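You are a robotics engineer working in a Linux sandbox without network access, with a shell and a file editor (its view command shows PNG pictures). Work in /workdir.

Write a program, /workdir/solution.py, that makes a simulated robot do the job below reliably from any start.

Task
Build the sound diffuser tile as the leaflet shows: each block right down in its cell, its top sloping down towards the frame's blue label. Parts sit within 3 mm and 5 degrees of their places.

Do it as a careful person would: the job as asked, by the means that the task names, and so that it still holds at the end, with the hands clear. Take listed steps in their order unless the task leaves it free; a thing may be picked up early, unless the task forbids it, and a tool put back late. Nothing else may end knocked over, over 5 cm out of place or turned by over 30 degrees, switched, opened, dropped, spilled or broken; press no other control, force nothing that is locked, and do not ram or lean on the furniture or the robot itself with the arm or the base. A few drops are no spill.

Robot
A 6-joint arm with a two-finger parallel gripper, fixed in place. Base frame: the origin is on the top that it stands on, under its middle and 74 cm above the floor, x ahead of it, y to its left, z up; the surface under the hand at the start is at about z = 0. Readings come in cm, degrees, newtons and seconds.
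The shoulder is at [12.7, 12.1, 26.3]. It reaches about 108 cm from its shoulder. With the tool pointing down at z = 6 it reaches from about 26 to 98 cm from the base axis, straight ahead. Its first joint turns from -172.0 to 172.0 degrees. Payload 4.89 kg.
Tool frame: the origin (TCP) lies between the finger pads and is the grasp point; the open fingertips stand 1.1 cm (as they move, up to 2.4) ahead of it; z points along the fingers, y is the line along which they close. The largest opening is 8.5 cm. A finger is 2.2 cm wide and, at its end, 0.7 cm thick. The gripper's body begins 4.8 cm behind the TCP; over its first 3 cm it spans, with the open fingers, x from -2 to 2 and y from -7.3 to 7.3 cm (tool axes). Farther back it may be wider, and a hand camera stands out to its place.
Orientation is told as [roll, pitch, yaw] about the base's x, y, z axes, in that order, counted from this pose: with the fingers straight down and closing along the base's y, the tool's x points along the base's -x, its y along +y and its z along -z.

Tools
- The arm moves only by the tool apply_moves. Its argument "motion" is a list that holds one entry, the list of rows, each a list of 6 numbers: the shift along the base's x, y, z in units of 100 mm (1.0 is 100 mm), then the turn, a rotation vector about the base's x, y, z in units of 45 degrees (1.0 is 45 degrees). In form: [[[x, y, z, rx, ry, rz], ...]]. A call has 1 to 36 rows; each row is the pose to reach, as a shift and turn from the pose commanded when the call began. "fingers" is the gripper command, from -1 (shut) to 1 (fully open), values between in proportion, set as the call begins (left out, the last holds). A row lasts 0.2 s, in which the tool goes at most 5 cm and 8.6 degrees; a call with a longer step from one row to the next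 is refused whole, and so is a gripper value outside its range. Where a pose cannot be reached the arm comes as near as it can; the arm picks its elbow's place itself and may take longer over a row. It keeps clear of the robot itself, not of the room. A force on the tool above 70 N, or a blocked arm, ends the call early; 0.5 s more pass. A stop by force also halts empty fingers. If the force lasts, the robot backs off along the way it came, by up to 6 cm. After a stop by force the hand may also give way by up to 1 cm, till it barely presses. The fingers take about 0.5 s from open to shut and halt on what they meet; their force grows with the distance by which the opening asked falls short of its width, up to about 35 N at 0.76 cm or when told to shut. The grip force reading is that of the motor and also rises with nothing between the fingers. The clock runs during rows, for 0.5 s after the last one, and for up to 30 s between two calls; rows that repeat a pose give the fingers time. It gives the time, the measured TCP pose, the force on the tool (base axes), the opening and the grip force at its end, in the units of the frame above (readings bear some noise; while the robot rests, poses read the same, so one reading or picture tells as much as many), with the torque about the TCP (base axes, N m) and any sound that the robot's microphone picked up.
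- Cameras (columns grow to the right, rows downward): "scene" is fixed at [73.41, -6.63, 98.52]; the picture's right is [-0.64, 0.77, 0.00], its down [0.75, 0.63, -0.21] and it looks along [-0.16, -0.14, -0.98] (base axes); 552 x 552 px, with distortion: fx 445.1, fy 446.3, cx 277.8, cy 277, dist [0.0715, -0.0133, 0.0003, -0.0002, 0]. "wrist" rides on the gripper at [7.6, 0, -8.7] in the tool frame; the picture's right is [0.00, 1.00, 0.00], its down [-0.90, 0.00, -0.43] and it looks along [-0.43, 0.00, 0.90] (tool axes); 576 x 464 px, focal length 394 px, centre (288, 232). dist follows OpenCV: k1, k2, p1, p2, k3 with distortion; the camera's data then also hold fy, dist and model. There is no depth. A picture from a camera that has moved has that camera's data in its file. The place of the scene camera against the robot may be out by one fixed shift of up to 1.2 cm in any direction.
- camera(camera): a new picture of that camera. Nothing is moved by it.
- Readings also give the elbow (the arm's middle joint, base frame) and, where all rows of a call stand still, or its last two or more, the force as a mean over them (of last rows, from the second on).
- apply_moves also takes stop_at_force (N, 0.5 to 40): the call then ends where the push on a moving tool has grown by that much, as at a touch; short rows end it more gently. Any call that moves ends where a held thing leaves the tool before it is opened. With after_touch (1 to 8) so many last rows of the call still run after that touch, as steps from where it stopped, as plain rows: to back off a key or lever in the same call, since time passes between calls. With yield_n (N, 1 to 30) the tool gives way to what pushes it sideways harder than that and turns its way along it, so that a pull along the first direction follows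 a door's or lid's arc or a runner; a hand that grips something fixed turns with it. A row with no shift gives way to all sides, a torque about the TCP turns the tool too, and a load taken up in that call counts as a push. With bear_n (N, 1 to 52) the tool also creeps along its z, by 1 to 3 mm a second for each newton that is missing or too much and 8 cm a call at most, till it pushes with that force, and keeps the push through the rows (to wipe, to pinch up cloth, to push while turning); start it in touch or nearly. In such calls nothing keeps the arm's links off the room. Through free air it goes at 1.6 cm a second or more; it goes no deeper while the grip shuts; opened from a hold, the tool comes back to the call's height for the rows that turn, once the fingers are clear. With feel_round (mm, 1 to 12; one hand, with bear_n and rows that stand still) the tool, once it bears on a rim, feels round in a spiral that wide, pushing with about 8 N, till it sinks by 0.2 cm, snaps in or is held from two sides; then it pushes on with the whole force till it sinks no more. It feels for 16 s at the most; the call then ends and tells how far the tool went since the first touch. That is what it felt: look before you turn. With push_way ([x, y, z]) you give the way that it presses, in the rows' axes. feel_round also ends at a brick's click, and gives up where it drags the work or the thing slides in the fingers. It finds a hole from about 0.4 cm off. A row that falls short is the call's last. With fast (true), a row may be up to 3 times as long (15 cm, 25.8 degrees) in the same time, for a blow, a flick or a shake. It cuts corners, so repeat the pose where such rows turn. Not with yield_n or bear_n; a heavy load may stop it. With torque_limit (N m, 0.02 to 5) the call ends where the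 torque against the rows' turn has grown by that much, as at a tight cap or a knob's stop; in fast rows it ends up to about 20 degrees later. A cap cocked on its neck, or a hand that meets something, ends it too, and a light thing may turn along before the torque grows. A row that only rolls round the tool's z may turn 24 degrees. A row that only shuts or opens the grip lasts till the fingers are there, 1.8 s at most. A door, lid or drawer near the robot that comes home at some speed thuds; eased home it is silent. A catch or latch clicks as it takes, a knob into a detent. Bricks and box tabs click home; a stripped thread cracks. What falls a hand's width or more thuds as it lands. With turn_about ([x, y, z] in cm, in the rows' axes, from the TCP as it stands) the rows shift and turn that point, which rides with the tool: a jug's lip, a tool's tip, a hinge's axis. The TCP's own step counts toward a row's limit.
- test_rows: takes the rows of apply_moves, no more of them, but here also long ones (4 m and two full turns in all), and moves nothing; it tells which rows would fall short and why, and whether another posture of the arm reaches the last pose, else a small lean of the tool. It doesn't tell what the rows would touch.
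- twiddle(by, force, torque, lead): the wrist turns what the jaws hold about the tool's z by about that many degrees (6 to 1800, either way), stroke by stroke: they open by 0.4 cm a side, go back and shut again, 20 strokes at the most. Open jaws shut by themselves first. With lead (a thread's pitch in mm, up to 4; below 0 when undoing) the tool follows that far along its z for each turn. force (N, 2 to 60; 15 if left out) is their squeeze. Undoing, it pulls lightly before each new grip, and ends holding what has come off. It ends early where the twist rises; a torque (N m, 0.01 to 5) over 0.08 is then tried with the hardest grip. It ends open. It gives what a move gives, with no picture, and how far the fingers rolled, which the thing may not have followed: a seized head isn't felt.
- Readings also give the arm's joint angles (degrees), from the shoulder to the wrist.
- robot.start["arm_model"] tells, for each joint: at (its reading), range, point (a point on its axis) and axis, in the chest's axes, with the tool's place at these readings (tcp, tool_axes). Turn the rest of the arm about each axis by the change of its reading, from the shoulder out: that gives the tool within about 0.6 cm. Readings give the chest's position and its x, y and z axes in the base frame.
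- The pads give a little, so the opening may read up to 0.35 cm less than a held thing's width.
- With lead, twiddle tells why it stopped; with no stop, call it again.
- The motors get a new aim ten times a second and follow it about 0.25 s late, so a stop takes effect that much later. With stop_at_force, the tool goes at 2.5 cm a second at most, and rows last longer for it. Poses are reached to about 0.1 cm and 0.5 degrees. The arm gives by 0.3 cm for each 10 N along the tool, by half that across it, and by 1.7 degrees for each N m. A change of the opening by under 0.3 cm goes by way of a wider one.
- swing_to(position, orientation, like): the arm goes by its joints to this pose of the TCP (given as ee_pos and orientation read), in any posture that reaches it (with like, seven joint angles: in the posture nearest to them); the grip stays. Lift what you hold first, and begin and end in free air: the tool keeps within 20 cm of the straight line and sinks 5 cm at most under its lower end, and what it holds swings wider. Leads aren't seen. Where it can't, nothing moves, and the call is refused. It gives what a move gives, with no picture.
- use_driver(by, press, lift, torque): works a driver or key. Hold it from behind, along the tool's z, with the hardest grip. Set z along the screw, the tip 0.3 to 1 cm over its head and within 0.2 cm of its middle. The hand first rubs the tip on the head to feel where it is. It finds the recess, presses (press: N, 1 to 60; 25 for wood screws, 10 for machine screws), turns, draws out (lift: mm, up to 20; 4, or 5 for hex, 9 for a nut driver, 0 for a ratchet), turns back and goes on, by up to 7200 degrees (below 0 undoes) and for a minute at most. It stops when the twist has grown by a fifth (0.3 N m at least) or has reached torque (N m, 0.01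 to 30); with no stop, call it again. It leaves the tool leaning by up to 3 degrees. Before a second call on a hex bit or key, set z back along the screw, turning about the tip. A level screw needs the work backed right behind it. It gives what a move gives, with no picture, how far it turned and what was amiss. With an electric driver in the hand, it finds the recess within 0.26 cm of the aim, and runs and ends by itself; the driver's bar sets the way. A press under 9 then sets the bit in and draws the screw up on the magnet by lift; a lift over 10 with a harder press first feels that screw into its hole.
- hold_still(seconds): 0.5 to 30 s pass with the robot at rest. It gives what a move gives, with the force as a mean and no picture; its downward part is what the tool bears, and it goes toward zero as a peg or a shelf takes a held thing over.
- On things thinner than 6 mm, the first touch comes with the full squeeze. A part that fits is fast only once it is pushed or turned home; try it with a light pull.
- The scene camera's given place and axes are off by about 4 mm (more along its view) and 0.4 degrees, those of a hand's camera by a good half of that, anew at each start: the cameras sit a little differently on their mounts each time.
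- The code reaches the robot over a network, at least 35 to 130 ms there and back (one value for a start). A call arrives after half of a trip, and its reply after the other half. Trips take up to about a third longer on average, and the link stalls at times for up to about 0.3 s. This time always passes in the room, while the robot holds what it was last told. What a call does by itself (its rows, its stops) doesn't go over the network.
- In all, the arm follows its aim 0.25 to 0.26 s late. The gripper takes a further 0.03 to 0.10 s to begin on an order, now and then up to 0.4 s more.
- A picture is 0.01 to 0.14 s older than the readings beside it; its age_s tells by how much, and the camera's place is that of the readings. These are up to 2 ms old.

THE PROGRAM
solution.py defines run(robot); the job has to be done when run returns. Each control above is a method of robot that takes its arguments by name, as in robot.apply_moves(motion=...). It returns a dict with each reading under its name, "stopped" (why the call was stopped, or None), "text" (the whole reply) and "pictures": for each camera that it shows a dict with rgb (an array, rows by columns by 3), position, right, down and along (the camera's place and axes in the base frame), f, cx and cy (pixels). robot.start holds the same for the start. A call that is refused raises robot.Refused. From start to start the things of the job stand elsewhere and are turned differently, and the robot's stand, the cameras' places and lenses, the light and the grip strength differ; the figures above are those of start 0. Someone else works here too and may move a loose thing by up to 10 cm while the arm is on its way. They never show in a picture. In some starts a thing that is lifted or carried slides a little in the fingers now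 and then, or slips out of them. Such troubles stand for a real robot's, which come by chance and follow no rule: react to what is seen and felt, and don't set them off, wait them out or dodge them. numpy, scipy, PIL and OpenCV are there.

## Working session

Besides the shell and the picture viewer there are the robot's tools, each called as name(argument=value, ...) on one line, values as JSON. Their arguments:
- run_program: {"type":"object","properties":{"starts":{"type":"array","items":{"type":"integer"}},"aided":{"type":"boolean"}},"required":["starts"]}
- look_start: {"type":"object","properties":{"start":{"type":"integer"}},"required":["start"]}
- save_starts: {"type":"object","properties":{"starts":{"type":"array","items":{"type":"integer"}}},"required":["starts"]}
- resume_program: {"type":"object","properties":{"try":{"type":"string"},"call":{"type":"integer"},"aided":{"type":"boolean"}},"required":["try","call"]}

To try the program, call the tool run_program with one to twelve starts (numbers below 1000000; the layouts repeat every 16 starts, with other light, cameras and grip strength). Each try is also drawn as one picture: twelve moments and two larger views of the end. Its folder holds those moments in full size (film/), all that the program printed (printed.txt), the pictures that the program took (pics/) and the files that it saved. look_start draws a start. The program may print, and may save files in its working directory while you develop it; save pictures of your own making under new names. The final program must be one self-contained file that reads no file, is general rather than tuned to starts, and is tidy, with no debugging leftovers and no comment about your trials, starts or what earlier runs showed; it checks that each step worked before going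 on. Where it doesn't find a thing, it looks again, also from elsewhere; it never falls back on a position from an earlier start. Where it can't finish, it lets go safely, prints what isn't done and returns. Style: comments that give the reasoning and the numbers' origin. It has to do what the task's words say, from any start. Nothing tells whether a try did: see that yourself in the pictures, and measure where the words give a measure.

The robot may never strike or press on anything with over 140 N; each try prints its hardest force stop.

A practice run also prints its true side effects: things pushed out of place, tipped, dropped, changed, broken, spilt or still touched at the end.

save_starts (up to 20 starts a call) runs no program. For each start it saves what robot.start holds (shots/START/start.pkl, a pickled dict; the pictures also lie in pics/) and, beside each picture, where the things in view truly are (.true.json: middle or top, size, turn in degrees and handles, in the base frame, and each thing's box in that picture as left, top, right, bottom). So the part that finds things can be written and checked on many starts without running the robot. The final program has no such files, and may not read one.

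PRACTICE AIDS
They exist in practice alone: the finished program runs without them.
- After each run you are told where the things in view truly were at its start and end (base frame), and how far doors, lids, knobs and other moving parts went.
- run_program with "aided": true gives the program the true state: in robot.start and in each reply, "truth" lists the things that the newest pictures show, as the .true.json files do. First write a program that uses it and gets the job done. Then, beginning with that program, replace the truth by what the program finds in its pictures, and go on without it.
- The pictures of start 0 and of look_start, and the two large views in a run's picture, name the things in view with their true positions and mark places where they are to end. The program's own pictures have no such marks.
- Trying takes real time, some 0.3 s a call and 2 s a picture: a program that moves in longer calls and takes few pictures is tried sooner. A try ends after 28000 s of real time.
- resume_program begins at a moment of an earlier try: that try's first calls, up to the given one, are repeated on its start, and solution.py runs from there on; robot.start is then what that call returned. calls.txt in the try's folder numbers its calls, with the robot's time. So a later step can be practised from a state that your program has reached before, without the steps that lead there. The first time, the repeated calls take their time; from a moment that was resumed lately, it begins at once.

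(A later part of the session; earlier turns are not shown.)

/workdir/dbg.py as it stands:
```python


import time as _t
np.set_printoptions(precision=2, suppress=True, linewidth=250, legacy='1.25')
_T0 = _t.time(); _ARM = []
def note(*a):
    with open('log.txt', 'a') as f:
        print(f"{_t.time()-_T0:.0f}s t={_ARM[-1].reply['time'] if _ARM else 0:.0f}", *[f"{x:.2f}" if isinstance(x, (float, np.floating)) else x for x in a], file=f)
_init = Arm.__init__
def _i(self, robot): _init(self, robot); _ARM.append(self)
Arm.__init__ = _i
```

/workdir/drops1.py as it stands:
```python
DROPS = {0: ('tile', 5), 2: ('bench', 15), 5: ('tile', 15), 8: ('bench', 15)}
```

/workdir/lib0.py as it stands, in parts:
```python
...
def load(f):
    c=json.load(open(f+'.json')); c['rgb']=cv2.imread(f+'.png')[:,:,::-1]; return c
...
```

```bash
cd /workdir && cat src/f_job.py; cat dry.py; cat lg.sh
```

```text
# ---------------------------------------------------------------------------------------------
# The job.

class Job:
    def __init__(self, robot):
        self.arm, self.bench = Arm(robot), Bench()
        self.held = None  # the block in the fingers, with its pose in the tool's axes
        self.width = 0  # of the grip on it
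        self.taken_from = None
        self.sure = False  # whether the bench is known to be as it was last seen

    # Moving and looking.

    def hand(self):
        points = hand_points(round(self.arm.opening, 1))
        return np.vstack([points, skin(self.held.solid, 1.5)]) if self.held else points

    def lowest(self, tools):
        return put(tools, self.hand())[..., 2].min(-1)

    def travel(self, *goals):
        """Goes to the first of the goals to which there is a clear way. Down among the things it
        goes by feel, as someone may have moved one."""
        for goal in goals:
            path = route(self.arm.aim, goal, self.hand(), self.bench.solids())
            if path is not None:
                high, low = np.split(path, [1 + np.flatnonzero(self.lowest(path) > SAFE_HEIGHT - 2)[-1]])
                if not self.arm.follow(high) or (len(low) and not self.arm.follow(low, stop_at_force=10)):
                    raise Setback("the arm was stopped on its way")
                return
        raise Setback("there is no clear way")

    def look_at(self, target, distance, side):
        """A view of the hand camera; the side is told in the leaflet's axes."""
        arm, bench = self.arm, self.bench
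        options = viewpoints(target, distance, bench.leaflet[:3, :3] @ side, arm.aim, self.hand(), bench.solids())
        self.travel(*itertools.islice(options, 16))
        return arm.look()

    def look_at_tile(self):
        return [self.look_at(self.bench.frame[:3, 3] + 6 * UP, 30, (side, -0.1, 1)) for side in (0.25, -0.25)]

    def find_frame(self, views):
        """Where the frame roughly is, by its colours. Each block in it hides some of them."""
        placed = self.bench.placed
        frame, agrees = find_marks(views, tile_marks(placed), (0, LABEL_WIDTH / 2 - FRAME_Y, RIM), "blue")
        return frame if agrees > 0.5 - 0.025 * len(placed) else None

    def fit_frame(self, views, hidden_by=(), reaches=(6, 4, 3, 2, 2), calibrate=False):
        """Where the frame exactly is, by its edges."""
        bench = self.bench
        solids = bench.furniture + [block.solid for block in bench.loose] + list(hidden_by)
        frame, support = fit_tile(views, bench.frame, bench.placed, solids, ON_BENCH * (0.5, 0.5, 0, 0, 0, 2), reaches, calibrate)
        note("frame", support, (inverse(bench.frame) @ frame)[:2, 3], angle_between(frame, bench.frame))
        if support < 0.5:
            raise Setback("the frame is not where it was")
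        bench.frame = frame

    def get_bearings(self):
        """Finds the leaflet and the frame in the scene camera's picture. The arm is drawn in and held
        high, where it is clear of whatever stands on the bench, and swung aside if it hides them."""
        arm, bench = self.arm, self.bench
        arm.go(way_out(arm.aim, self.hand(), 38), opening=FULL_OPENING)
        swing, views = arm_shape(arm.aim[None])[0][0, 0], []
        for aside in (0, 35, -35, 70, -70):
            lookout = tools_at(np.array([[np.clip(swing + aside, -95, 95), -24, 108, 84, 90, 0]]))[0]
            arm.follow(by_joints(arm.aim, lookout))
            views.append(arm.look("scene"))
            if aside:
                views.append(arm.look())
            bench.leaflet, agrees = find_leaflet(views)
            bench.frame = self.find_frame(views)
            note("bearings", aside, agrees, bench.frame is not None)
            if agrees > 0.55 and bench.frame is not None:
                return
        raise Setback("the leaflet and the frame can't be found")

    def calibrate(self):
        """Views of the frame from several sides and distances tell how the hand camera truly sits."""
        bench = self.bench
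        sides = ((34, (-0.4, -0.2, 1)), (30, (0, -0.6, 1)), (30, (0.4, 0, 1)), (25, (0, 0.15, 1)))
        views = [self.look_at(bench.frame[:3, 3] + RIM * UP, distance, side) for distance, side in sides]
        bench.frame = self.find_frame(views)
        if bench.frame is None:
            raise Setback("the frame is not where it was")
        self.fit_frame(views, reaches=(10, 6, 4, 3, 2, 2), calibrate=True)
        if min(tile_agreement([view], bench.frame, {}) for view in views) < 0.3:
            raise Setback("the frame was moved between two views")

    def read_leaflet(self):
        bench = self.bench
        for side in ((0, -0.9, 1), (-0.5, -1.2, 1), (0.5, -0.6, 1)):
            view = self.look_at(put(bench.leaflet, [on_sheet(5, 9)])[0], 42, side)
            leaflet, agrees = find_leaflet([view])
            plan = agrees > 0.55 and read_map([view], leaflet)
            note("leaflet", agrees, leaflet[:2, 3], yaw_of(leaflet), plan and "".join(plan.get(c, "-")[0] for c in CELLS))
            if plan:
                bench.leaflet, bench.plan = leaflet, plan
                return
        raise Setback("the leaflet can't be read")

    def align_scene(self, views):
        """Puts the scene camera's place right by the frame, which the hand camera has measured."""
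        bench, rough = self.bench, self.find_frame(views)
        if rough is not None and gap_between(rough, bench.frame) < 3.5:  # its place is good to 2.5 cm
            views[0].camera.error[:3] += (bench.frame - rough)[:3, 3] @ views[0].given[:3, :3]
            fit_tile(views, bench.frame, bench.placed, bench.furniture, np.zeros(6), (3, 2, 2), calibrate=True)
        note("cameras", self.arm.cameras["wrist"].error, views[0].camera.error)

    def survey(self):
        """Looks over the whole bench for the frame and the loose blocks; from other places too, if
        some are missing."""
        bench, close, far = self.bench, [], []
        for attempt in range(3):
            nearer_end = np.copysign(30 + 3 * attempt, (inverse(bench.leaflet) @ self.arm.aim)[0, 3])
            for along in (nearer_end, 0, -nearer_end):
                stray = RANDOM.uniform(-1, 1, (2, 3)) * (1, 1, 0) * min(attempt + bench.caprice / 20, 1)
                target = put(bench.leaflet, [(along, -19, 3) + 9 * stray[0]])[0]
                close.append(self.look_at(target, 52, (0, -0.3, 1) + 0.5 * stray[1]))
                if along:  # the arm is then out of the scene camera's way
                    far.append(self.arm.look("scene"))
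            bench.views, bench.loose = close + far, []
            frame = self.find_frame(close)
            if frame is not None:
                bench.frame = frame
                self.fit_frame(close, reaches=(8, 6, 4, 3, 2, 2))
                self.align_scene(far)
                missing = bench.find_blocks()
                note("survey", missing, len(bench.clutter), [(b.kind[0], *b.middle.round(1), round(yaw_of(b.pose)), round(b.pose[2, 2], 2)) for b in bench.loose])
                if not missing or (attempt and bench.due not in missing):
                    return
        if frame is None:
            raise Setback("the frame can't be found")

    # Handling.

    def examine(self, block):
        """A close look at a block. False if it stands so differently that the grip must be planned
        anew. All views of it decide how it lies and slopes; the close one gives its exact place."""
        bench, view = self.bench, self.arm.look()
        block.views.append(view)
        fit = bench.block_fit(block.kind, block.views, block.middle, block)
        # A shaded side can lose its colour and mislead the search, so the expected place gets its own trials.
        starts = [fit.any_pose(block.middle)[0], *quarter_turns(block.pose)]
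        where, overall = fit.best_of(starts, freedom(block.kind, starts[0]), reaches=(8, 4, 3, 2, 2))
        fit = bench.block_fit(block.kind, [view], block.middle, block)
        where, quality = fit.polish(where, fit.middle(where), freedom(block.kind, where), (8, 4, 3, 2, 2))
        note("examine", block.kind, overall, quality, gap_between(where, block.pose), angle_between(where, block.pose), where[2, 2], where[2, 3])
        if min(overall, quality) < 0.62:
            raise Setback(f"a {block.kind} block is not where it was")
        as_planned = gap_between(where, block.pose) < 0.5 and angle_between(where, block.pose) < 5
        block.pose = where
        return as_planned

    def take(self, block, grip):
        arm, bench = self.arm, self.bench
        self.travel(backed_off(block.pose @ grip.pose, HOVER))
        if not self.examine(block):
            return
        tool = block.pose @ grip.pose
        arm.go(backed_off(tool, HOVER - 1), opening=grip.width + 2 * grip.play)
        if not arm.go(tool, 0.5, stop_at_force=6):
            raise Setback("the fingers met something")
        # Someone may have moved the block while the hand came down.
        fit = bench.block_fit(block.kind, [arm.look()], block.middle, block)
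        where, quality = fit.polish(block.pose, pose(block.middle), ON_BENCH * (0.3, 0.3, 0, 0, 0, 2), (8, 4, 3, 2, 2))
        note("before closing", quality, gap_between(where, block.pose), (arm.tool - tool)[:3, 3])
        if quality < 0.45:
            raise Setback(f"a {block.kind} block is not where it was")
        arm.grip(0)
        if abs(arm.opening - grip.width) > 0.5:
            raise Setback("the grip failed")
        bench.remove(block)
        self.held, self.width, self.taken_from = Block(block.kind, inverse(arm.tool) @ where), grip.width, where
        if not arm.go(raised(arm.aim, 3.5), 1.0):
            raise Setback("the block was lost in lifting it")

    @property
    def lost(self):
        return self.held is not None and abs(self.arm.opening - self.width) > 1.0

    def check_hold(self):
        """Measures how the block sits in the fingers. Gives the view."""
        view = self.arm.look()
        if self.lost:
            raise Setback("the block slipped out")
        where = view.tool @ self.held.pose
        found, quality = BlockFit(self.held.kind, [view], where[:3, 3], [], []).in_fingers(where, view.tool)
        pads = view.tool @ pose((0, 0, 1.2)); note("hold", quality, (inverse(pads) @ found @ inverse(where) @ pads)[:3, 3], angle_between(found, where))
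        if quality > 0.55:
            self.held.pose = inverse(view.tool) @ found
        elif self.sure:
            raise Setback("the block in the fingers can't be made out")
        return view

    def carried(self):
        """The held block, in the base frame."""
        return Block(self.held.kind, self.arm.tool @ self.held.pose)

    def current_grip(self):
        return Grip(inverse(self.held.pose), self.width)

    def let_go(self, play):
        self.arm.grip(self.arm.opening + 2 * play)
        self.held = None
        self.arm.go(backed_off(self.arm.aim, HOVER), 1.5)

    def set_in(self, cell):
        """Lowers the held block into its cell. The cell is only 1.6 mm wider than the block, and the
        arm is good to about 1 mm, so where the block lands on the rim the hand feels round for the cell."""
        arm, bench, kind = self.arm, self.bench, self.held.kind
        tops = [FLOOR + HEIGHT[other] + RISE for at, other in bench.placed.items() if abs(np.subtract(at, cell)).max() < 2]
        above = max([RIM, *tops]) + 1.5 - FLOOR

        def seat(height=0.0):
            return raised(bench.frame @ cell_pose(cell) @ inverse(self.held.pose), height)

        def proud():
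            return self.carried().pose[2, 3] - FLOOR

        self.travel(seat(above))
        for _ in range(4):
            view = self.check_hold()
            self.fit_frame([view], [self.carried().solid])
            if not bench.fits_cell(kind, self.current_grip(), bench.frame @ cell_pose(cell), bench.solids(), 0):
                note('no fit', room(seat(), hand_points(5.5), bench.solids()), arm_shape(seat()[None])[0])
                return
            # Slowly over the last stretch, as a stop by force comes a quarter of a second late.
            start, rim = seat(above - 0.5), seat(RIM - FLOOR + 0.4)
            arm.follow([*straight(arm.aim, start, 0.5), start, *straight(start, rim, 0.5), *straight(rim, seat(-0.3), 0.25)], stop_at_force=5)
            note("  first", proud(), (inverse(bench.frame @ cell_pose(cell)) @ self.carried().pose)[:2, 3], arm.force)
            for feeling in ({}, {"feel_round": 4}):
                if 0.25 < proud() < RIM - FLOOR + 0.3 and not self.lost:
                    arm.follow([arm.aim] * 9, bear_n=12, push_way=[0, 0, -1], **feeling)
                    note("  push", feeling, proud())
            note("in", cell, proud(), arm.force)
            if self.lost:
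                raise Setback("the block slipped out")
            if proud() < 0.25:
                self.let_go(NARROW_PLAY)
                view = arm.look()
                self.fit_frame([view], [put(bench.frame @ cell_pose(cell), block_shape(kind))])
                if not (bench.is_seated(cell, [view]) or bench.is_seated(cell, self.look_at_tile())):
                    raise Setback("the block doesn't sit right in its cell")
                bench.placed[cell] = kind
                return
            arm.go(raised(arm.aim, above - proud()), 1.0)
        raise Setback("the block doesn't go into its cell")

    def set_down(self, goal):
        """Lowers the held block till it touches the bench. Where it touches early, it has slid."""
        arm, kind = self.arm, self.held.kind
        self.travel(raised(goal @ inverse(self.held.pose), 4))
        for _ in range(3):
            self.check_hold()
            tool = goal @ inverse(self.held.pose)
            if room(tool, hand_points(self.width), []) < 0.1:
                return
            near = raised(tool, 0.8)
            arm.follow([*straight(arm.aim, near, 0.5), *straight(near, raised(tool, -0.5), 0.2)], stop_at_force=4)
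            note("down", gap_between(self.carried().pose, goal), arm.force)
            if self.lost:
                raise Setback("the block slipped out")
            if gap_between(self.carried().pose, goal) < 0.6:
                self.let_go(WIDE_PLAY)
                self.bench.loose.append(Block(kind, goal))
                self.examine(self.bench.loose[-1])
                return
            arm.go(raised(arm.aim, 3), 1.0)
        raise Setback("the block doesn't reach the bench")

    def pull_frame(self):
        """Draws the frame out from the leaflet's riser by its wall, just as far as the hand needs."""
        arm, bench = self.arm, self.bench
        goal = bench.better_frame_pose()
        swept = put(straight(bench.frame, goal, 1.0), FRAME_SHAPE)
        note("pull", gap_between(goal, bench.frame), angle_between(goal, bench.frame))
        for block in bench.loose:
            if min(distance_to(solid, skin(block.solid, 1.0)).min() for solid in swept) < 0.6:
                move = bench.move_aside(block, bench.ways_to_take(block), swept)
                if not move:
                    raise Setback("a block is in the frame's way")
                self.carry_out(move)
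                return
        grip = bench.wall_grip(goal)
        self.travel(raised(bench.frame @ grip, HOVER))
        self.fit_frame([arm.look()])
        arm.go(raised(bench.frame @ grip, HOVER - 1), opening=3.0)
        if not arm.go(bench.frame @ grip, 0.5, stop_at_force=6):
            raise Setback("the fingers met something")
        self.fit_frame([arm.look()])
        arm.grip(0)
        pulled = abs(arm.opening - WALL) < 0.4 and arm.go(goal @ grip, 0.4, stop_at_force=20)
        self.let_go(0.8)
        if not pulled:
            raise Setback("the frame didn't come along")
        bench.frame = goal
        self.fit_frame([arm.look()], reaches=(12, 8, 4, 3, 2, 2))

    def carry_out(self, move):
        if not self.held:
            self.take(move.block, move.grip)
        if self.held and move.cell:
            self.set_in(move.cell)
        elif self.held:
            self.set_down(move.goal)

    def place_held(self):
        """Finds a place for a block that is still in the hand. After a setback that is the bench,
        so that it isn't carried about while the robot looks round."""
        bench = self.bench
        self.check_hold()
        block, ways = self.carried(), [self.current_grip()]
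        move = self.sure and block.kind == bench.due and bench.move_to_cell(block, ways, 0)
        self.carry_out(move or bench.move_aside(block, ways) or Move(block, ways[0], self.taken_from, None))

    def inspect(self):
        """A last look at the whole tile, which also takes the hand clear of it."""
        bench, views = self.bench, self.look_at_tile()
        self.fit_frame(views)
        for cell in list(bench.placed):
            if not bench.is_seated(cell, views):
                del bench.placed[cell]
                raise Setback("a block no longer sits right in its cell")

    def step(self):
        """Does the next thing that is needed. True when the tile is built."""
        bench = self.bench
        if self.held:
            self.place_held()
        elif not bench.plan:
            self.get_bearings()
            self.calibrate()
            self.read_leaflet()
        elif not self.sure:
            self.survey()
            self.sure = True
        elif not bench.open_cells():
            self.inspect()
            return True
        elif not bench.frame_has_room(bench.frame):
            self.pull_frame()
        else:
            self.carry_out(bench.next_move())
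        return False

    def back_away(self):
        """After a setback: frees the fingers unless they hold a block, and gets them up from the work."""
        arm = self.arm
        if self.held and not self.lost:
            arm.go(way_out(arm.aim, self.hand(), 4), 1.0)
            return
        self.held = None
        if self.lowest(arm.aim) < SAFE_HEIGHT:
            if arm.squeezing and arm.opening > 0.5:
                arm.grip(arm.opening + 2 * NARROW_PLAY)
            way = backed_off(arm.aim, np.arange(1, HOVER + 1))
            arm.follow([arm.aim, *way[reachable(way)]])
            arm.go(way_out(arm.aim, self.hand(), SAFE_HEIGHT))
        arm.grip(FULL_OPENING)

    def build(self):
        """Goes on as long as blocks keep getting into the tile. A block usually takes one step, and
        up to eight if it falls and has to be stood up again."""
        bench, steps, most = self.bench, 0, 0
        while steps < 36:
            steps += 1
            try:
                if self.step():
                    return True
            except Setback as reason:
                print(f"Looking again: {reason}.")
                note("SETBACK", reason, self.arm.reply["stopped"], self.arm.tool[:3, 3], self.arm.reply["text"][:150] if "stopped on" in str(reason) else "")
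                self.sure = False
                bench.caprice += 0 if self.lost else 10
                self.back_away()
            if len(bench.placed) > most:
                steps, most, bench.caprice = 0, len(bench.placed), 0
        return False

    def give_up(self):
        """Lowers a block that is still held till it touches, lets go and gets clear."""
        if self.held and not self.lost:
            self.arm.go(raised(self.arm.aim, -self.lowest(self.arm.aim)), 0.5, stop_at_force=4)
            self.let_go(NARROW_PLAY)
        self.back_away()


def run(robot):
    job = Job(robot)
    if job.build():
        print("The tile is built.")
        return
    job.give_up()
    bench = job.bench
    if not bench.plan:
        print("Not done: the leaflet wasn't read, so no block is set in.")
    for row, column in bench.open_cells():
        print(f"Not done: the {bench.plan[row, column]} block in row {row + 1}, column {column + 1} of the map.")
    if bench.plan and not bench.open_cells():
        print("Not done: the last check of the tile.")
exec(open('dev.py').read())
def bench_of(s):
    T=all_things(s)
    B=Bench(); B.frame=true_frame(T); B.loose=true_blocks(T); B.plan=dict(PLAN); B.views=[start_view(s),start_view(s+16),start_view(s,'wrist')]
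    l=[t for t in T if t['name']=='leaflet']
    B.leaflet=flat_pose(*l[0]['centre'][:2],l[0]['yaw'])@pose((0,-9.35,0)) if l else {0:flat_pose(63.2,-47.85,-179),9:flat_pose(58.3,-48.05,-179),14:flat_pose(42.8,63.,-91.1)}[s]
    return B
def play(B,verbose=True):
    now=tools_at(np.array([[-30,-24,108,84,90,0]]))[0]; out=[]
    def go(goal,pts):
        nonlocal now
        p=route(now,goal,pts,B.solids()); now=goal
        if p is None: out.append('NOROUTE')
    def do(m):
        nonlocal now
        t=m.block.pose@m.grip.pose; go(backed_off(t,HOVER),hand_points(8.5)); B.loose.remove(m.block); now=raised(t,3.5)
        pts=np.vstack([hand_points(m.grip.width),skin(put(inverse(m.grip.pose),block_shape(m.block.kind)),1.5)])
        g=m.goal@m.grip.pose
        if m.cell:
            tops=[FLOOR+HEIGHT[o]+RISE for at,o in B.placed.items() if abs(np.subtract(at,m.cell)).max()<2]
            go(raised(g,max([RIM,*tops])+1.5-FLOOR),pts); B.placed[m.cell]=m.block.kind
        else: go(raised(g,3.5),pts); B.loose.append(Block(m.block.kind,m.goal))
        now=backed_off(g,HOVER)
        out.append(f"{m.block.kind[0] if m.cell else m.block.kind[0].upper()+'>'}{'' if m.grip.cost<6 else '#%d'%m.grip.cost}{'' if tilt_of(t)<1 else '/%d'%round(tilt_of(t))}")
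    for _ in range(25):
        if not B.open_cells() or not any(b.kind==B.plan[B.open_cells()[0]] for b in B.loose): break
        try:
            if not B.frame_has_room(B.frame):
                goal=B.better_frame_pose(); swept=put(straight(B.frame,goal,1.),FRAME_SHAPE)
                hit=[b for b in B.loose if min(distance_to(s,skin(b.solid,1.)).min() for s in swept)<.6]
                if hit: do(B.move_aside(hit[0],B.ways_to_take(hit[0]),swept)); continue
                g=B.wall_grip(goal); out.append(f'PULL({gap_between(goal,B.frame):.1f},{angle_between(goal,B.frame):.0f})'); B.frame=goal
            else: do(B.next_move())
        except Setback as e: out.append(str(e)); break
    return ' '.join(out)
if __name__=='__main__':
  for s in map(int,sys.argv[1:]) if sys.argv[1:] else range(16):
    t=time.time(); B=bench_of(s); print(s,len(B.loose),play(B),len(B.placed),f'{time.time()-t:.1f}s',flush=True)
#!/bin/bash
grep -v "  first\|  push\| frame 0\|cameras\| seat (\|^[a-z]\|bearings\|leaflet\|before closing 0.[6-9]" /workdir/runs/$1/log.txt | sed 's/^[0-9]*s //; s/stopped in row/row/; s/the commanded pose.*one//' | cut -c1-${2:-220}
```

```bash
cd /workdir && ./mk.sh dbg.py && timeout 550 python dry.py; ./mk.sh dbg.py harness.py drops1.py; cat t30.py; cat dev.py
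```

```text
0 10 y y t t#20 t w#20 w/15 w r r 10 1.3s
1 10 y y t t t w w w r R>#20/30 r 10 1.5s
2 10 y y t t/15 t w w w r r 10 1.1s
3 10 y Y>/15 y t/15 t t w w W>#100/60 w r R>/45 r 10 4.5s
4 10 PULL(0.9,16) y y t t t w w#20 w r r 10 1.4s
5 10 PULL(3.4,8) y Y> y t t t w w#20 w r r/15 10 3.3s
6 10 PULL(0.9,8) y y t t/15 t w/15 w/15 w r R>/45 r 10 1.9s
7 10 PULL(1.4,16) y y t t t w w#20/15 w r r/15 10 1.4s
8 10 PULL(0.9,0) y y t t t w#20 w w#20 r r 10 1.3s
9 10 PULL(4.4,16) y Y>/15 y t#20 t t w w w r r/15 10 4.5s
10 10 y y t t t w w w#20 r r 10 1.1s
11 9 y y t t t w w 7 0.9s
12 10 y y t t t w w w r r#20/15 10 1.1s
13 10 y Y>/15 y t t t w w w r r#20/15 10 2.4s
14 10 y y t t t#20/15 w w W>#100/15 w r R>#20/30 r 10 2.1s
15 10 y Y>#20 y t/15 t t w w/15 w r r 10 3.1s
exec(open('dry.py').read().split("if __name__")[0])
R=np.random.default_rng(int(sys.argv[1])); n=0; T=[]
for s in range(16):
    for i in range(6):
        B=bench_of(s)
        if not B.frame_has_room(B.frame): B.frame=B.better_frame_pose()
        k=R.integers(0,10); order=B.open_cells(); 
        for c in order[:k]:
            B.placed[c]=PLAN[c]; l=[b for b in B.loose if b.kind==PLAN[c]]
            if l: B.loose.remove(l[0])
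        l=[b for b in B.loose if b.kind==B.due]
        if not l: continue
        b=l[0]; face=R.integers(1,6)
        for _ in range(100):
            mid=between(b.pose,B.frame,R.uniform(0,.8))[:2,3]+R.normal(size=2)*5
            p=flat_pose(*mid,R.uniform(0,360))@resting_poses(b.kind)[face]
            if min(distance_to(x,skin(put(p,block_shape(b.kind)),1.)).min() for x in B.solids(b))>0.1: break
        b.pose=p; t=time.time(); want=len(B.placed)+len(B.loose); r=play(B); n+=1; T.append(time.time()-t)
        if len(B.placed)<min(want,10) and s!=11 or 'NOROUTE' in r or r.count('>')>4: print(s,k,b.kind,face,mid.round(),put(inverse(B.leaflet),[np.r_[mid,0]])[0][:2].round(),r,f'{T[-1]:.0f}s',flush=True)
print(n,np.sort(T)[-5:])
import glob,pickle,json,time,sys
import numpy as np
np.set_printoptions(precision=2,suppress=True,linewidth=200)
for f in sorted(glob.glob('/workdir/src/[a-y]_*.py')): exec(compile(open(f).read(),f,'exec'))
KN={'short':'yellow','medium':'teal','tall':'white','tallest':'red'}
def tool_of(r): return pose(r['ee_pos'],Rotation.from_euler('xyz',r['orientation'],degrees=True).as_rotvec(degrees=True))@TOOL_DOWN
COL={'yellow':(255,230,0),'teal':(0,220,220),'white':(255,255,255),'red':(255,0,0),'blue':(0,0,255),'dark':(150,0,150),'wood':(70,50,20)}
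def classes(v):
    o=sum(v.colour[k][...,None]*np.array(c) for k,c in COL.items())+(1-v.open)[...,None]*np.array([0,90,0])
    return np.clip(o,0,255).astype(np.uint8)
def wire(im,v,solid,c=(255,0,255),s=1):
    p=v.project(solid)
    if p.min()<=-5000: return
    for a,b in EDGES: cv2.line(im,tuple(np.round(((p[a]+.5)*s-.5)*16).astype(int)),tuple(np.round(((p[b]+.5)*s-.5)*16).astype(int)),c,1,cv2.LINE_AA,4)
def save(ims,cols,s=1,f='/workdir/v/a.png'):
    h=max(i.shape[0] for i in ims);w=max(i.shape[1] for i in ims)
    ims=[np.pad(np.clip(i,0,255).astype(np.uint8),((0,h-i.shape[0]),(0,w-i.shape[1]),(0,0))) for i in ims]
    while len(ims)%cols: ims.append(ims[0]*0)
    o=np.vstack([np.hstack(ims[i:i+cols]) for i in range(0,len(ims),cols)])
    cv2.imwrite(f,cv2.resize(o,None,fx=s,fy=s,interpolation=cv2.INTER_AREA)[:,:,::-1])
def things(s):
    T={}
    for c in ('scene','wrist'):
        for t in json.load(open(f'/workdir/shots/{s}/pics/000_{c}.true.json'))['things']: T[(t['name'],tuple(t['centre']))]=t
    return list(T.values())
def true_frame(T):
    f=[t for t in T if t['name']=='diffuser frame']
    return flat_pose(f[0]['centre'][0],f[0]['centre'][1],f[0]['yaw']) if f else None
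def true_blocks(T): return [Block(KN[t['name'].split()[0]],flat_pose(t['centre'][0],t['centre'][1],t['yaw'])) for t in T if t['name'].endswith('diffuser block')]
def tones(v):
    logs=np.log(v.image+4); tone=np.dstack([logs[...,0]-logs[...,1],logs[...,1]-logs[...,2],logs[...,1]])
    return (tone-v.camera.wood).astype(np.float32)
def start_view(s,c='scene'):
    d=pickle.load(open(f'/workdir/shots/{s}/start.pkl','rb')); return View(d['pictures'][c],Camera(.9),tool_of(d),8.5,c=='wrist')
def log_views(s):
    L=pickle.load(open(f'/workdir/runs/004_start{s}/log.pkl','rb')); cams={'scene':Camera(.9),'wrist':Camera(.3)}; V=[]; T={}
    for r in L[1:]:
        n=list(r['pictures'])[0]; v=View(r['pictures'][n],cams[n],tool_of(r['arm']),8.5,n=='wrist'); v.tag=r['tag']; V.append(v)
        for t in r['truth']: T[(t['name'],tuple(t['centre']))]=t
    return V,list(T.values())
def pic_view(png,cam,opening=8.5,tool=None):
    d=json.load(open(png[:-4]+'.json')); d['rgb']=cv2.imread(png)[:,:,::-1]
    return View(d,cam,tool,opening,'wrist' in png)
def note(*a): pass
PLAN={c:{'w':'white','y':'yellow','r':'red','t':'teal'}[k] for c,k in zip(CELLS,'wyrt-rtwtyw-') if k!='-'}
import re
def all_things(s): return list({(t['name'],tuple(np.round(t['centre'],0))):t for t in things(s%16)+things(s%16+16)}.values())
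def run_cam(run):
    l=[l for l in open(f'/workdir/runs/{run}/log.txt') if ' cameras ' in l][0]; a,b=re.findall(r'\[([^\]]*)\]',l)
    w,s=Camera(.3),Camera(.9); w.error=np.array(a.split(),float); s.error=np.array(b.split(),float); return w,s
def run_views(run,name='wrist'):
    cam=run_cam(run)[name!='wrist']
    for f in sorted(glob.glob(f'/workdir/runs/{run}/pics/*_{name}.png')):
        v=pic_view(f,cam,6.5); v.tag=f.split('/')[-1][:3]; yield v
def surveys(run):
    """groups of survey views (wrist+scene) of a run"""
    w,s=run_cam(run); out=[]; cur=[]; last=None
    fs=sorted(glob.glob(f'/workdir/runs/{run}/pics/*.png'))
    for f in fs[3:]:
        if 'wrist' in f:
            v=pic_view(f,w,8.5); last=v
            if v.given[2,3]>40 and int(f.split('/')[-1][:3])>19: cur.append(v)
            else: cur=[]
        elif cur: v=pic_view(f,s,8.5,last.tool); cur.append(v)
        v.tag=f.split('/')[-1][:3]
        if len(cur)==5: out.append(cur); cur=[]
    return out
```

run_program(starts=[2,10], aided=true)

```text
start 2: the program ran to its end; ended at 775 s after 322 calls; force stops 0; side effects: tile block2 was dropped, not set down; tile block8 was dropped, not set down; tile block5 was dropped, not set down; picture: runs/020_start2/film.png
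truly, at the start (base frame, cm): diffuser frame middle [55.5, -33.4, 1.3], turned 176.0 degrees; short diffuser block middle [70.4, -11.3, 2.3], turned -84.0 degrees; short diffuser block middle [43.1, -10.9, 2.3], turned -173.0 degrees; medium diffuser block middle [49.2, -19.6, 3.5], turned 1.0 degrees; medium diffuser block middle [80.6, -5.7, 3.5], turned -102.0 degrees; medium diffuser block middle [36.6, -31.2, 3.5], turned 63.0 degrees; tall diffuser block middle [72.9, -39.0, 4.8], turned 82.0 degrees; tall diffuser block middle [27.0, -41.5, 4.8], turned -61.0 degrees; tall diffuser block middle [83.7, -42.5, 4.8], turned -10.0 degrees; tallest diffuser block middle [36.9, -40.1, 6.0], turned -36.0 degrees; tallest diffuser block middle [88.3, -29.4, 6.0], turned -64.0 degrees
truly, at the end (base frame, cm): diffuser frame middle [55.5, -33.4, 1.3], turned 176.0 degrees; short diffuser block middle [58.3, -28.7, 3.4], turned 177.0 degrees; short diffuser block middle [57.6, -38.5, 3.4], turned 176.0 degrees; medium diffuser block middle [53.1, -33.3, 4.6], turned 177.0 degrees; medium diffuser block middle [63.1, -29.0, 4.6], turned 177.0 degrees; medium diffuser block middle [47.9, -37.9, 4.6], turned 177.0 degrees; tall diffuser block middle [62.6, -38.7, 5.9], turned 176.0 degrees; tall diffuser block middle [53.4, -28.4, 5.9], turned 176.0 degrees; tall diffuser block middle [48.3, -32.9, 5.9], turned 177.0 degrees; tallest diffuser block middle [58.0, -33.6, 7.1], turned 177.0 degrees; tallest diffuser block middle [52.8, -38.1, 7.1], turned 176.0 degrees; leaflet middle [58.4, -57.2, 20.3], turned -179.0 degrees
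Looking again: the block slipped out.
Looking again: the block slipped out.
Looking again: the block slipped out.
Looking again: the block slipped out.
The tile is built.

start 10: the program ran to its end; ended at 1012 s after 433 calls; force stops 0; side effects: tile block9 was dropped, not set down; tile block2 was dropped, not set down; tile block5 was dropped, not set down; picture: runs/020_start10/film.png
truly, at the start (base frame, cm): diffuser frame middle [58.8, -28.1, 1.3], turned 157.0 degrees; short diffuser block middle [78.1, -25.7, 2.3], turned -123.0 degrees; short diffuser block middle [35.7, -11.5, 2.3], turned -175.0 degrees; medium diffuser block middle [48.3, -11.2, 3.5], turned 31.0 degrees; medium diffuser block middle [81.0, -11.9, 3.5], turned 117.0 degrees; medium diffuser block middle [37.6, -21.9, 3.5], turned 92.0 degrees; tall diffuser block middle [81.3, -33.4, 4.8], turned -130.0 degrees; tall diffuser block middle [28.3, -32.1, 4.8], turned -136.0 degrees; tall diffuser block middle [85.2, -44.0, 4.8], turned -10.0 degrees; tallest diffuser block middle [33.1, -48.1, 6.0], turned 179.0 degrees; tallest diffuser block middle [91.3, -23.8, 6.0], turned -58.0 degrees; leaflet middle [59.0, -57.3, 20.3], turned 178.0 degrees; output valve middle [11.4, -29.0, 5.5], turned 180.0 degrees; valve shield middle [10.7, -37.5, 2.7], turned 0.0 degrees; rectifier valve middle [5.2, -29.0, 5.7], turned -180.0 degrees; small valve middle [8.4, -23.0, 3.9], turned 180.0 degrees
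truly, at the end (base frame, cm): diffuser frame middle [58.9, -27.9, 1.3], turned 157.0 degrees; short diffuser block middle [59.2, -33.3, 3.4], turned 157.0 degrees; short diffuser block middle [63.1, -24.4, 3.4], turned 157.0 degrees; medium diffuser block middle [67.5, -26.3, 4.6], turned 157.0 degrees; medium diffuser block middle [56.7, -26.9, 4.6], turned 157.0 degrees; medium diffuser block middle [50.3, -29.5, 4.6], turned 157.0 degrees; tall diffuser block middle [63.7, -35.3, 5.9], turned 157.0 degrees; tall diffuser block middle [52.1, -24.9, 5.9], turned 157.0 degrees; tall diffuser block middle [58.6, -22.4, 5.9], turned 157.0 degrees; tallest diffuser block middle [54.7, -31.4, 7.1], turned 157.0 degrees; tallest diffuser block middle [61.2, -28.8, 7.1], turned 157.0 degrees; leaflet middle [59.0, -57.3, 20.3], turned 178.0 degrees
Looking again: the block slipped out.
Looking again: the arm was stopped on its way.
Looking again: the block slipped out.
Looking again: a teal block is not where it was.
Looking again: the block slipped out.
Looking again: the arm was stopped on its way.
Looking again: the block slipped out.
The tile is built.
```

```bash
cd /workdir && ./lg.sh 020_start10 200 | head -90; echo; ./lg.sh 020_start2 200 | grep -i "harness\|setback\|survey\|down"
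```

```text
t=41    cand red False [ 91.42 -23.91   5.57] 1.00 0.88 (0.94125503, 1.0)
t=41    cand red False [ 33.03 -48.02   5.57] 1.00 0.93 (0.92358696, 1.0)
t=41    cand red False [ 33.01 -48.44   5.57] 1.00 0.00 (0.0, 0.028985508)
t=41    cand teal False [ 81.18 -11.92   3.07] 1.00 0.87 (0.8811967, 1.0)
t=41    cand teal False [ 48.38 -11.3    3.07] 1.00 0.81 (0.8738495, 1.0)
t=41    cand teal False [ 37.6  -21.86   3.07] 1.00 0.85 (0.87682694, 1.0)
t=41    cand yellow False [ 35.78 -11.45   1.82] 1.00 0.88 (0.9364875, 1.0)
t=41    cand yellow False [ 78.21 -25.63   1.82] 1.00 0.81 (0.9136928, 1.0)
t=41    cand white False [ 28.26 -31.96   4.33] 1.00 0.89 (0.9327256, 1.0)
t=41    cand white False [119.96 -18.61   4.33] 1.00 0.54 (0.93734074, 0.9569979)
t=41    cand white False [120.22 -26.12   4.33] 1.00 0.56 (0.9896992, 1.0)
t=41    cand white False [120.15 -26.74   4.33] 1.00 0.57 (0.9871641, 1.0)
t=41    cand white False [ 81.22 -33.52   4.32] 1.00 0.90 (0.9771749, 1.0)
t=41    cand white False [120.19 -33.     4.33] 1.00 0.55 (0.9899227, 1.0)
t=41    cand white True [120.01 -18.85   4.33] 1.00 0.57 (0.95064807, 0.991453)
t=41    cand white True [ 85.14 -44.08   4.33] 1.00 0.86 (0.96207, 1.0)
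t=41    cand white True [120.03 -31.36   2.23] 0.00 0.60 (0.979696, 1.0)
t=41    cand white True [120.04 -25.75   2.23] 0.00 0.60 (0.9895097, 1.0)
t=41    cand white True [120.04 -26.91   2.23] 0.00 0.60 (0.98555285, 1.0)
t=41    cand white True [119.88 -15.78   4.32] 1.00 0.55 (0.95556045, 0.974359)
t=41 survey [] 33 [('r', 91.4, -23.9, 5.6, -58, 1.0), ('r', 33.0, -48.0, 5.6, 179, 1.0), ('t', 81.2, -11.9, 3.1, 118, 1.0), ('t', 48.4, -11.3, 3.1, 30, 1.0), ('t', 37.6, -21.9, 3.1, 92, 1.0), ('y', 35
t=70 examine yellow 0.83 0.85 0.03 1.16 1.00 0.00
t=87 HARNESS drop yellow tile 5
t=90 SETBACK the block slipped out None [ 59.89 -35.29   9.13] 
t=109    cand red False [ 91.38 -23.91   5.57] 1.00 0.91 (0.9439227, 1.0)
t=109    cand red False [ 32.98 -48.02   5.58] 1.00 0.92 (0.90996176, 1.0)
t=109    cand red False [ 32.99 -48.36   5.58] 1.00 0.54 (0.0, 0.00022644928)
t=109    cand red False [ 91.25 -23.98   5.57] 1.00 0.49 (0.0, 0.024782043)
t=109    cand teal False [ 81.13 -11.93   3.08] 1.00 0.89 (0.88727236, 1.0)
t=109    cand teal False [ 48.33 -11.26   3.08] 1.00 0.82 (0.87202, 1.0)
t=109    cand teal False [ 37.56 -21.85   3.08] 1.00 0.85 (0.8730849, 1.0)
t=109    cand yellow False [ 35.76 -11.44   1.82] 1.00 0.88 (0.93993896, 1.0)
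t=109    cand white False [ 28.22 -31.95   4.33] 1.00 0.89 (0.93335897, 1.0)
t=109    cand white False [120.05 -25.77   4.32] 1.00 0.55 (0.98288506, 0.991453)
t=109    cand white False [120.11 -27.77   4.33] 1.00 0.56 (0.98956037, 1.0)
t=109    cand white False [120.   -17.7    4.33] 1.00 0.59 (0.9484108, 0.94017094)
t=109    cand white False [ 81.19 -33.52   4.33] 1.00 0.91 (0.97494763, 1.0)
t=109    cand white False [ 85.1  -44.11   4.32] 1.00 0.89 (0.97468436, 1.0)
t=109    cand yellow True [ 58.66 -33.69   3.78] 0.02 0.82 (0.9109667, 1.0)
t=109    cand yellow True [ 58.68 -33.94   3.48] 0.35 0.53 (0.0, 0.08644058)
t=109    cand yellow True [ 58.57 -34.39   2.23] 0.00 0.42 (0.002961591, 0.15531783)
t=109 survey [] 33 [('r', 91.4, -23.9, 5.6, -58, 1.0), ('r', 33.0, -48.0, 5.6, 179, 1.0), ('t', 81.1, -11.9, 3.1, 117, 1.0), ('t', 48.3, -11.3, 3.1, 31, 1.0), ('t', 37.6, -21.9, 3.1, 92, 1.0), ('y', 3
t=132 examine yellow 0.81 0.86 0.11 0.22 1.00 0.00
t=152 hold 0.88 [-0.    0.02  0.44] 0.42
t=164 in (2, 1) 0.16 [-0.95 -0.25  7.25]
t=172 examine yellow 0.85 0.97 0.17 2.92 0.07 3.72
t=192 hold 0.93 [-0.15  0.04  0.22] 3.03
t=197 down 0.25 [-0.2 -0.1  1.1]
t=200 examine yellow 0.84 0.84 0.01 0.35 0.00 2.23
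t=209 examine yellow 0.88 0.90 0.07 0.13 0.00 2.23
t=228 hold 0.98 [ 0.02 -0.02 -0.02] 0.40
t=233 down 0.02 [-0.1 -0.6  1. ]
t=236 examine yellow 0.87 0.87 0.08 0.08 1.00 0.00
t=243 examine yellow 0.88 0.92 0.04 0.23 1.00 0.00
t=253 SETBACK the arm was stopped on its way row 8: the held thing left the tool;  [ 69.87 -10.35  19.16] time: 253.1
t=272    cand red False [ 91.4  -23.91   5.57] 1.00 0.89 (0.93850553, 1.0)
t=272    cand red False [ 32.99 -48.02   5.57] 1.00 0.93 (0.90963435, 1.0)
t=272    cand red False [ 32.99 -48.42   5.57] 1.00 0.50 (0.0, 0.007246377)
t=272    cand teal False [ 81.15 -11.93   3.08] 1.00 0.88 (0.88231725, 1.0)
t=272    cand teal False [ 48.33 -11.29   3.07] 1.00 0.81 (0.87514794, 1.0)
t=272    cand teal False [ 37.55 -21.86   3.08] 1.00 0.84 (0.87711567, 1.0)
t=272    cand teal False [ 37.45 -21.82   3.07] 1.00 0.40 (0.0, 0.02247191)
t=272    cand yellow False [71.21 -4.07  1.82] 1.00 0.62 (0.8224439, 1.0)
t=272    cand white False [ 28.21 -31.96   4.33] 1.00 0.89 (0.9365393, 1.0)
t=272    cand white False [120.09 -26.65   4.33] 1.00 0.57 (0.9875131, 1.0)
t=272    cand white False [120.18 -26.     4.33] 1.00 0.55 (0.98807174, 1.0)
t=272    cand white False [119.78 -17.75   4.33] 1.00 0.54 (0.93534243, 0.9906434)
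t=272    cand white False [ 81.2  -33.51   4.32] 1.00 0.90 (0.9673016, 1.0)
t=272    cand white False [ 85.12 -44.1    4.32] 1.00 0.86 (0.9632681, 1.0)
t=272    cand yellow True [70.94 -4.28  1.82] 1.00 0.67 (0.81328243, 1.0)
t=272    cand yellow True [71.92 -4.48  1.82] 1.00 0.33 (0.32756364, 0.3350349)
t=272 survey [] 32 [('r', 91.4, -23.9, 5.6, -58, 1.0), ('r', 33.0, -48.0, 5.6, 179, 1.0), ('t', 81.1, -11.9, 3.1, 118, 1.0), ('t', 48.3, -11.3, 3.1, 30, 1.0), ('t', 37.5, -21.9, 3.1, 92, 1.0), ('w', 2
t=290 examine yellow 0.84 0.91 0.82 152.54 1.00 0.00
t=299 examine yellow 0.81 0.89 0.14 0.13 1.00 0.00
t=320 hold 0.85 [-0.07  0.    0.42] 0.12
t=327 in (0, 1) -0.15 [-1.85  1.16  6.86]
t=341 examine teal 0.82 0.91 0.12 0.71 1.00 0.00
t=360 HARNESS drop teal bench 15
t=364 SETBACK the block slipped out None [ 48.87 -17.84  20.49] 
t=379    cand red False [ 91.41 -23.91   5.58] 1.00 0.89 (0.937241, 1.0)
t=379    cand red False [ 33.   -48.01   5.57] 1.00 0.93 (0.9176984, 1.0)
t=379    cand red False [ 33.05 -48.53   5.57] 1.00 0.45 (0.0, 0.026041666)
t=379    cand teal False [ 81.17 -11.93   3.08] 1.00 0.88 (0.87591374, 1.0)
t=379    cand teal False [ 43.09 -16.59   3.08] 1.00 0.63 (0.86281693, 1.0)
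t=379    cand teal False [ 36.77 -22.1    3.08] 1.00 0.86 (0.8733206, 1.0)
t=379    cand teal False [ 43.18 -16.57   3.07] 1.00 0.65 (0.84814924, 1.0)
t=379    cand white False [ 28.24 -31.95   4.32] 1.00 0.88 (0.93508035, 1.0)
t=379    cand white False [120.02 -18.52   4.32] 1.00 0.56 (0.9375798, 0.9620727)
t=379    cand white False [120.14 -26.68   4.33] 1.00 0.58 (0.98846436, 1.0)
t=379    cand white False [120.17 -26.68   4.32] 1.00 0.58 (0.9892383, 1.0)

t=38 survey [] 18 [('r', 37.0, -40.2, 5.6, -37, 1.0), ('r', 88.4, -29.4, 5.6, -63, 1.0), ('t', 49.2, -19.6, 3.1, 2, 1.0), ('t', 36.7, -31.3, 3.1, 63, 1.0), ('y', 43.1, -11.0, 1.8, -174, 1.0), ('y', 70
t=74 HARNESS drop yellow tile 5
t=77 SETBACK the block slipped out None [ 59.51 -38.85   8.9 ] 
t=93 survey ['teal'] 21 [('r', 37.0, -40.1, 5.6, -37, 1.0), ('r', 88.4, -29.3, 5.6, -64, 1.0), ('t', 49.2, -19.5, 3.1, 2, 1.0), ('t', 36.7, -31.2, 3.1, 63, 1.0), ('w', 27.1, -41.6, 4.3, -62, 1.0), ('w
t=122 survey [] 22 [('r', 37.0, -40.2, 5.6, -36, 1.0), ('r', 88.4, -29.3, 5.6, -64, 1.0), ('t', 36.7, -31.2, 3.1, 63, 1.0), ('t', 49.2, -19.6, 3.1, 1, 1.0), ('y', 70.4, -11.3, 1.8, -84, 1.0), ('w', 27
t=260 HARNESS drop teal bench 15
t=264 SETBACK the block slipped out None [ 47.27 -28.69  20.23] 
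t=276 survey [] 17 [('r', 37.0, -40.2, 5.6, -36, 1.0), ('r', 88.4, -29.3, 5.6, -64, 1.0), ('t', 36.7, -31.2, 3.1, 63, 1.0), ('w', 27.1, -41.6, 4.3, -62, 1.0), ('w', 83.8, -42.4, 4.3, -9, 1.0), ('w', 7
t=424 HARNESS drop white tile 15
t=427 SETBACK the block slipped out None [ 64.68 -41.26  22.96] 
t=439 survey [] 18 [('r', 37.0, -40.2, 5.6, -36, 1.0), ('r', 88.4, -29.3, 5.6, -64, 1.0), ('w', 27.1, -41.6, 4.3, -62, 1.0), ('w', 83.8, -42.4, 4.3, -9, 1.0), ('w', 62.4, -35.2, 5.4, -151, -0.07)]
t=565 down 0.11 [-1.  -0.9  0.4]
t=632 HARNESS drop red bench 15
t=635 SETBACK the block slipped out None [ 39.84 -40.45  25.54] 
t=649 survey [] 16 [('r', 88.4, -29.3, 5.6, -64, 1.0), ('r', 29.7, -36.6, 2.2, 1, 0.0)]
t=730 down 0.12 [1.  0.3 0.8]
```

```bash
cd /workdir && cat ed.py; python -c "import pyflakes" ; python -c "import pycodestyle"; awk 'length>120 {print FILENAME": "FNR": "length}' src/*.py; cp -r src src_v2; cat start0/pics/000_wrist.json; python - <<'E'
import pickle
d=pickle.load(open('/workdir/shots/0/start.pkl','rb'))
print(d.keys()); print(d['arm_model'])
E
```

```text
def sub(p,*pairs):
    p='/workdir/src/'+p; s=open(p).read()
    for a,b in pairs:
        assert a in s,(p,a); s=s.replace(a,b)
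    open(p,'w').write(s)
src/c_vision.py: 124: 121
src/c_vision.py: 301: 123
src/c_vision.py: 385: 123
src/c_vision.py: 415: 121
src/c_vision.py: 466: 124
src/e_plan.py: 84: 127
src/e_plan.py: 131: 121
src/e_plan.py: 160: 214
src/e_plan.py: 176: 132
src/e_plan.py: 212: 134
src/e_plan.py: 221: 122
src/e_plan.py: 247: 125
src/f_job.py: 55: 130
src/f_job.py: 98: 122
src/f_job.py: 131: 162
src/f_job.py: 150: 145
src/f_job.py: 191: 152
src/f_job.py: 214: 123
src/f_job.py: 232: 142
src/f_job.py: 375: 157
{"position": [46.07, -11.17, 42.13], "right": [0.0009, 1.0, -0.0013], "down": [0.9026, -0.0003, 0.4306], "along": [0.4306, -0.0015, -0.9026], "f": 393.9, "cx": 288.0, "cy": 232.0, "age_s": 0.024}dict_keys(['stopped', 'text', 'time', 'ee_pos', 'orientation', 'contact_force', 'ft_torque', 'gripper_width', 'grasp_force', 'joint angles', 'elbow', 'chest position', 'chest axes', 'pictures', 'arm_model'])
{'at': [-29.09, -0.69, 0.0, 107.19, 106.5, 90.0, -29.09], 'range': [[-170.0, 170.0], [-95.0, 112.0], [0.0, 0.0], [2.0, 164.0], [-66.0, 273.0], [-170.0, 170.0], [-175.0, 175.0]], 'point': [[6.0, 0.0, 0.0], [12.71, 12.06, 0.0], [12.71, 12.06, 0.0], [5.89, 0.86, 42.5], [38.74, -17.41, 31.37], [44.91, -6.31, 31.37], [53.65, -11.18, 21.37]], 'axis': [[0.0, 0.0, 1.0], [0.4862, 0.8739, 0.0], [0.0, 0.0, 0.0], [0.4862, 0.8739, 0.0], [-0.4862, -0.8739, 0.0], [-0.8739, 0.4862, 0.0], [0.0, -0.0001, -1.0]], 'slides': [False, False, False, False, False, False, False], 'tcp': [53.65, -11.18, 7.17], 'tool_axes': [[-1.0, 0.0, 0.0], [0.0, 1.0, -0.0001], [0.0, -0.0001, -1.0]]}Traceback (most recent call last):
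  File "<string>", line 1, in <module>
    import pyflakes
ModuleNotFoundError: No module named 'pyflakes'
Traceback (most recent call last):
  File "<string>", line 1, in <module>
    import pycodestyle
ModuleNotFoundError: No module named 'pycodestyle'
```

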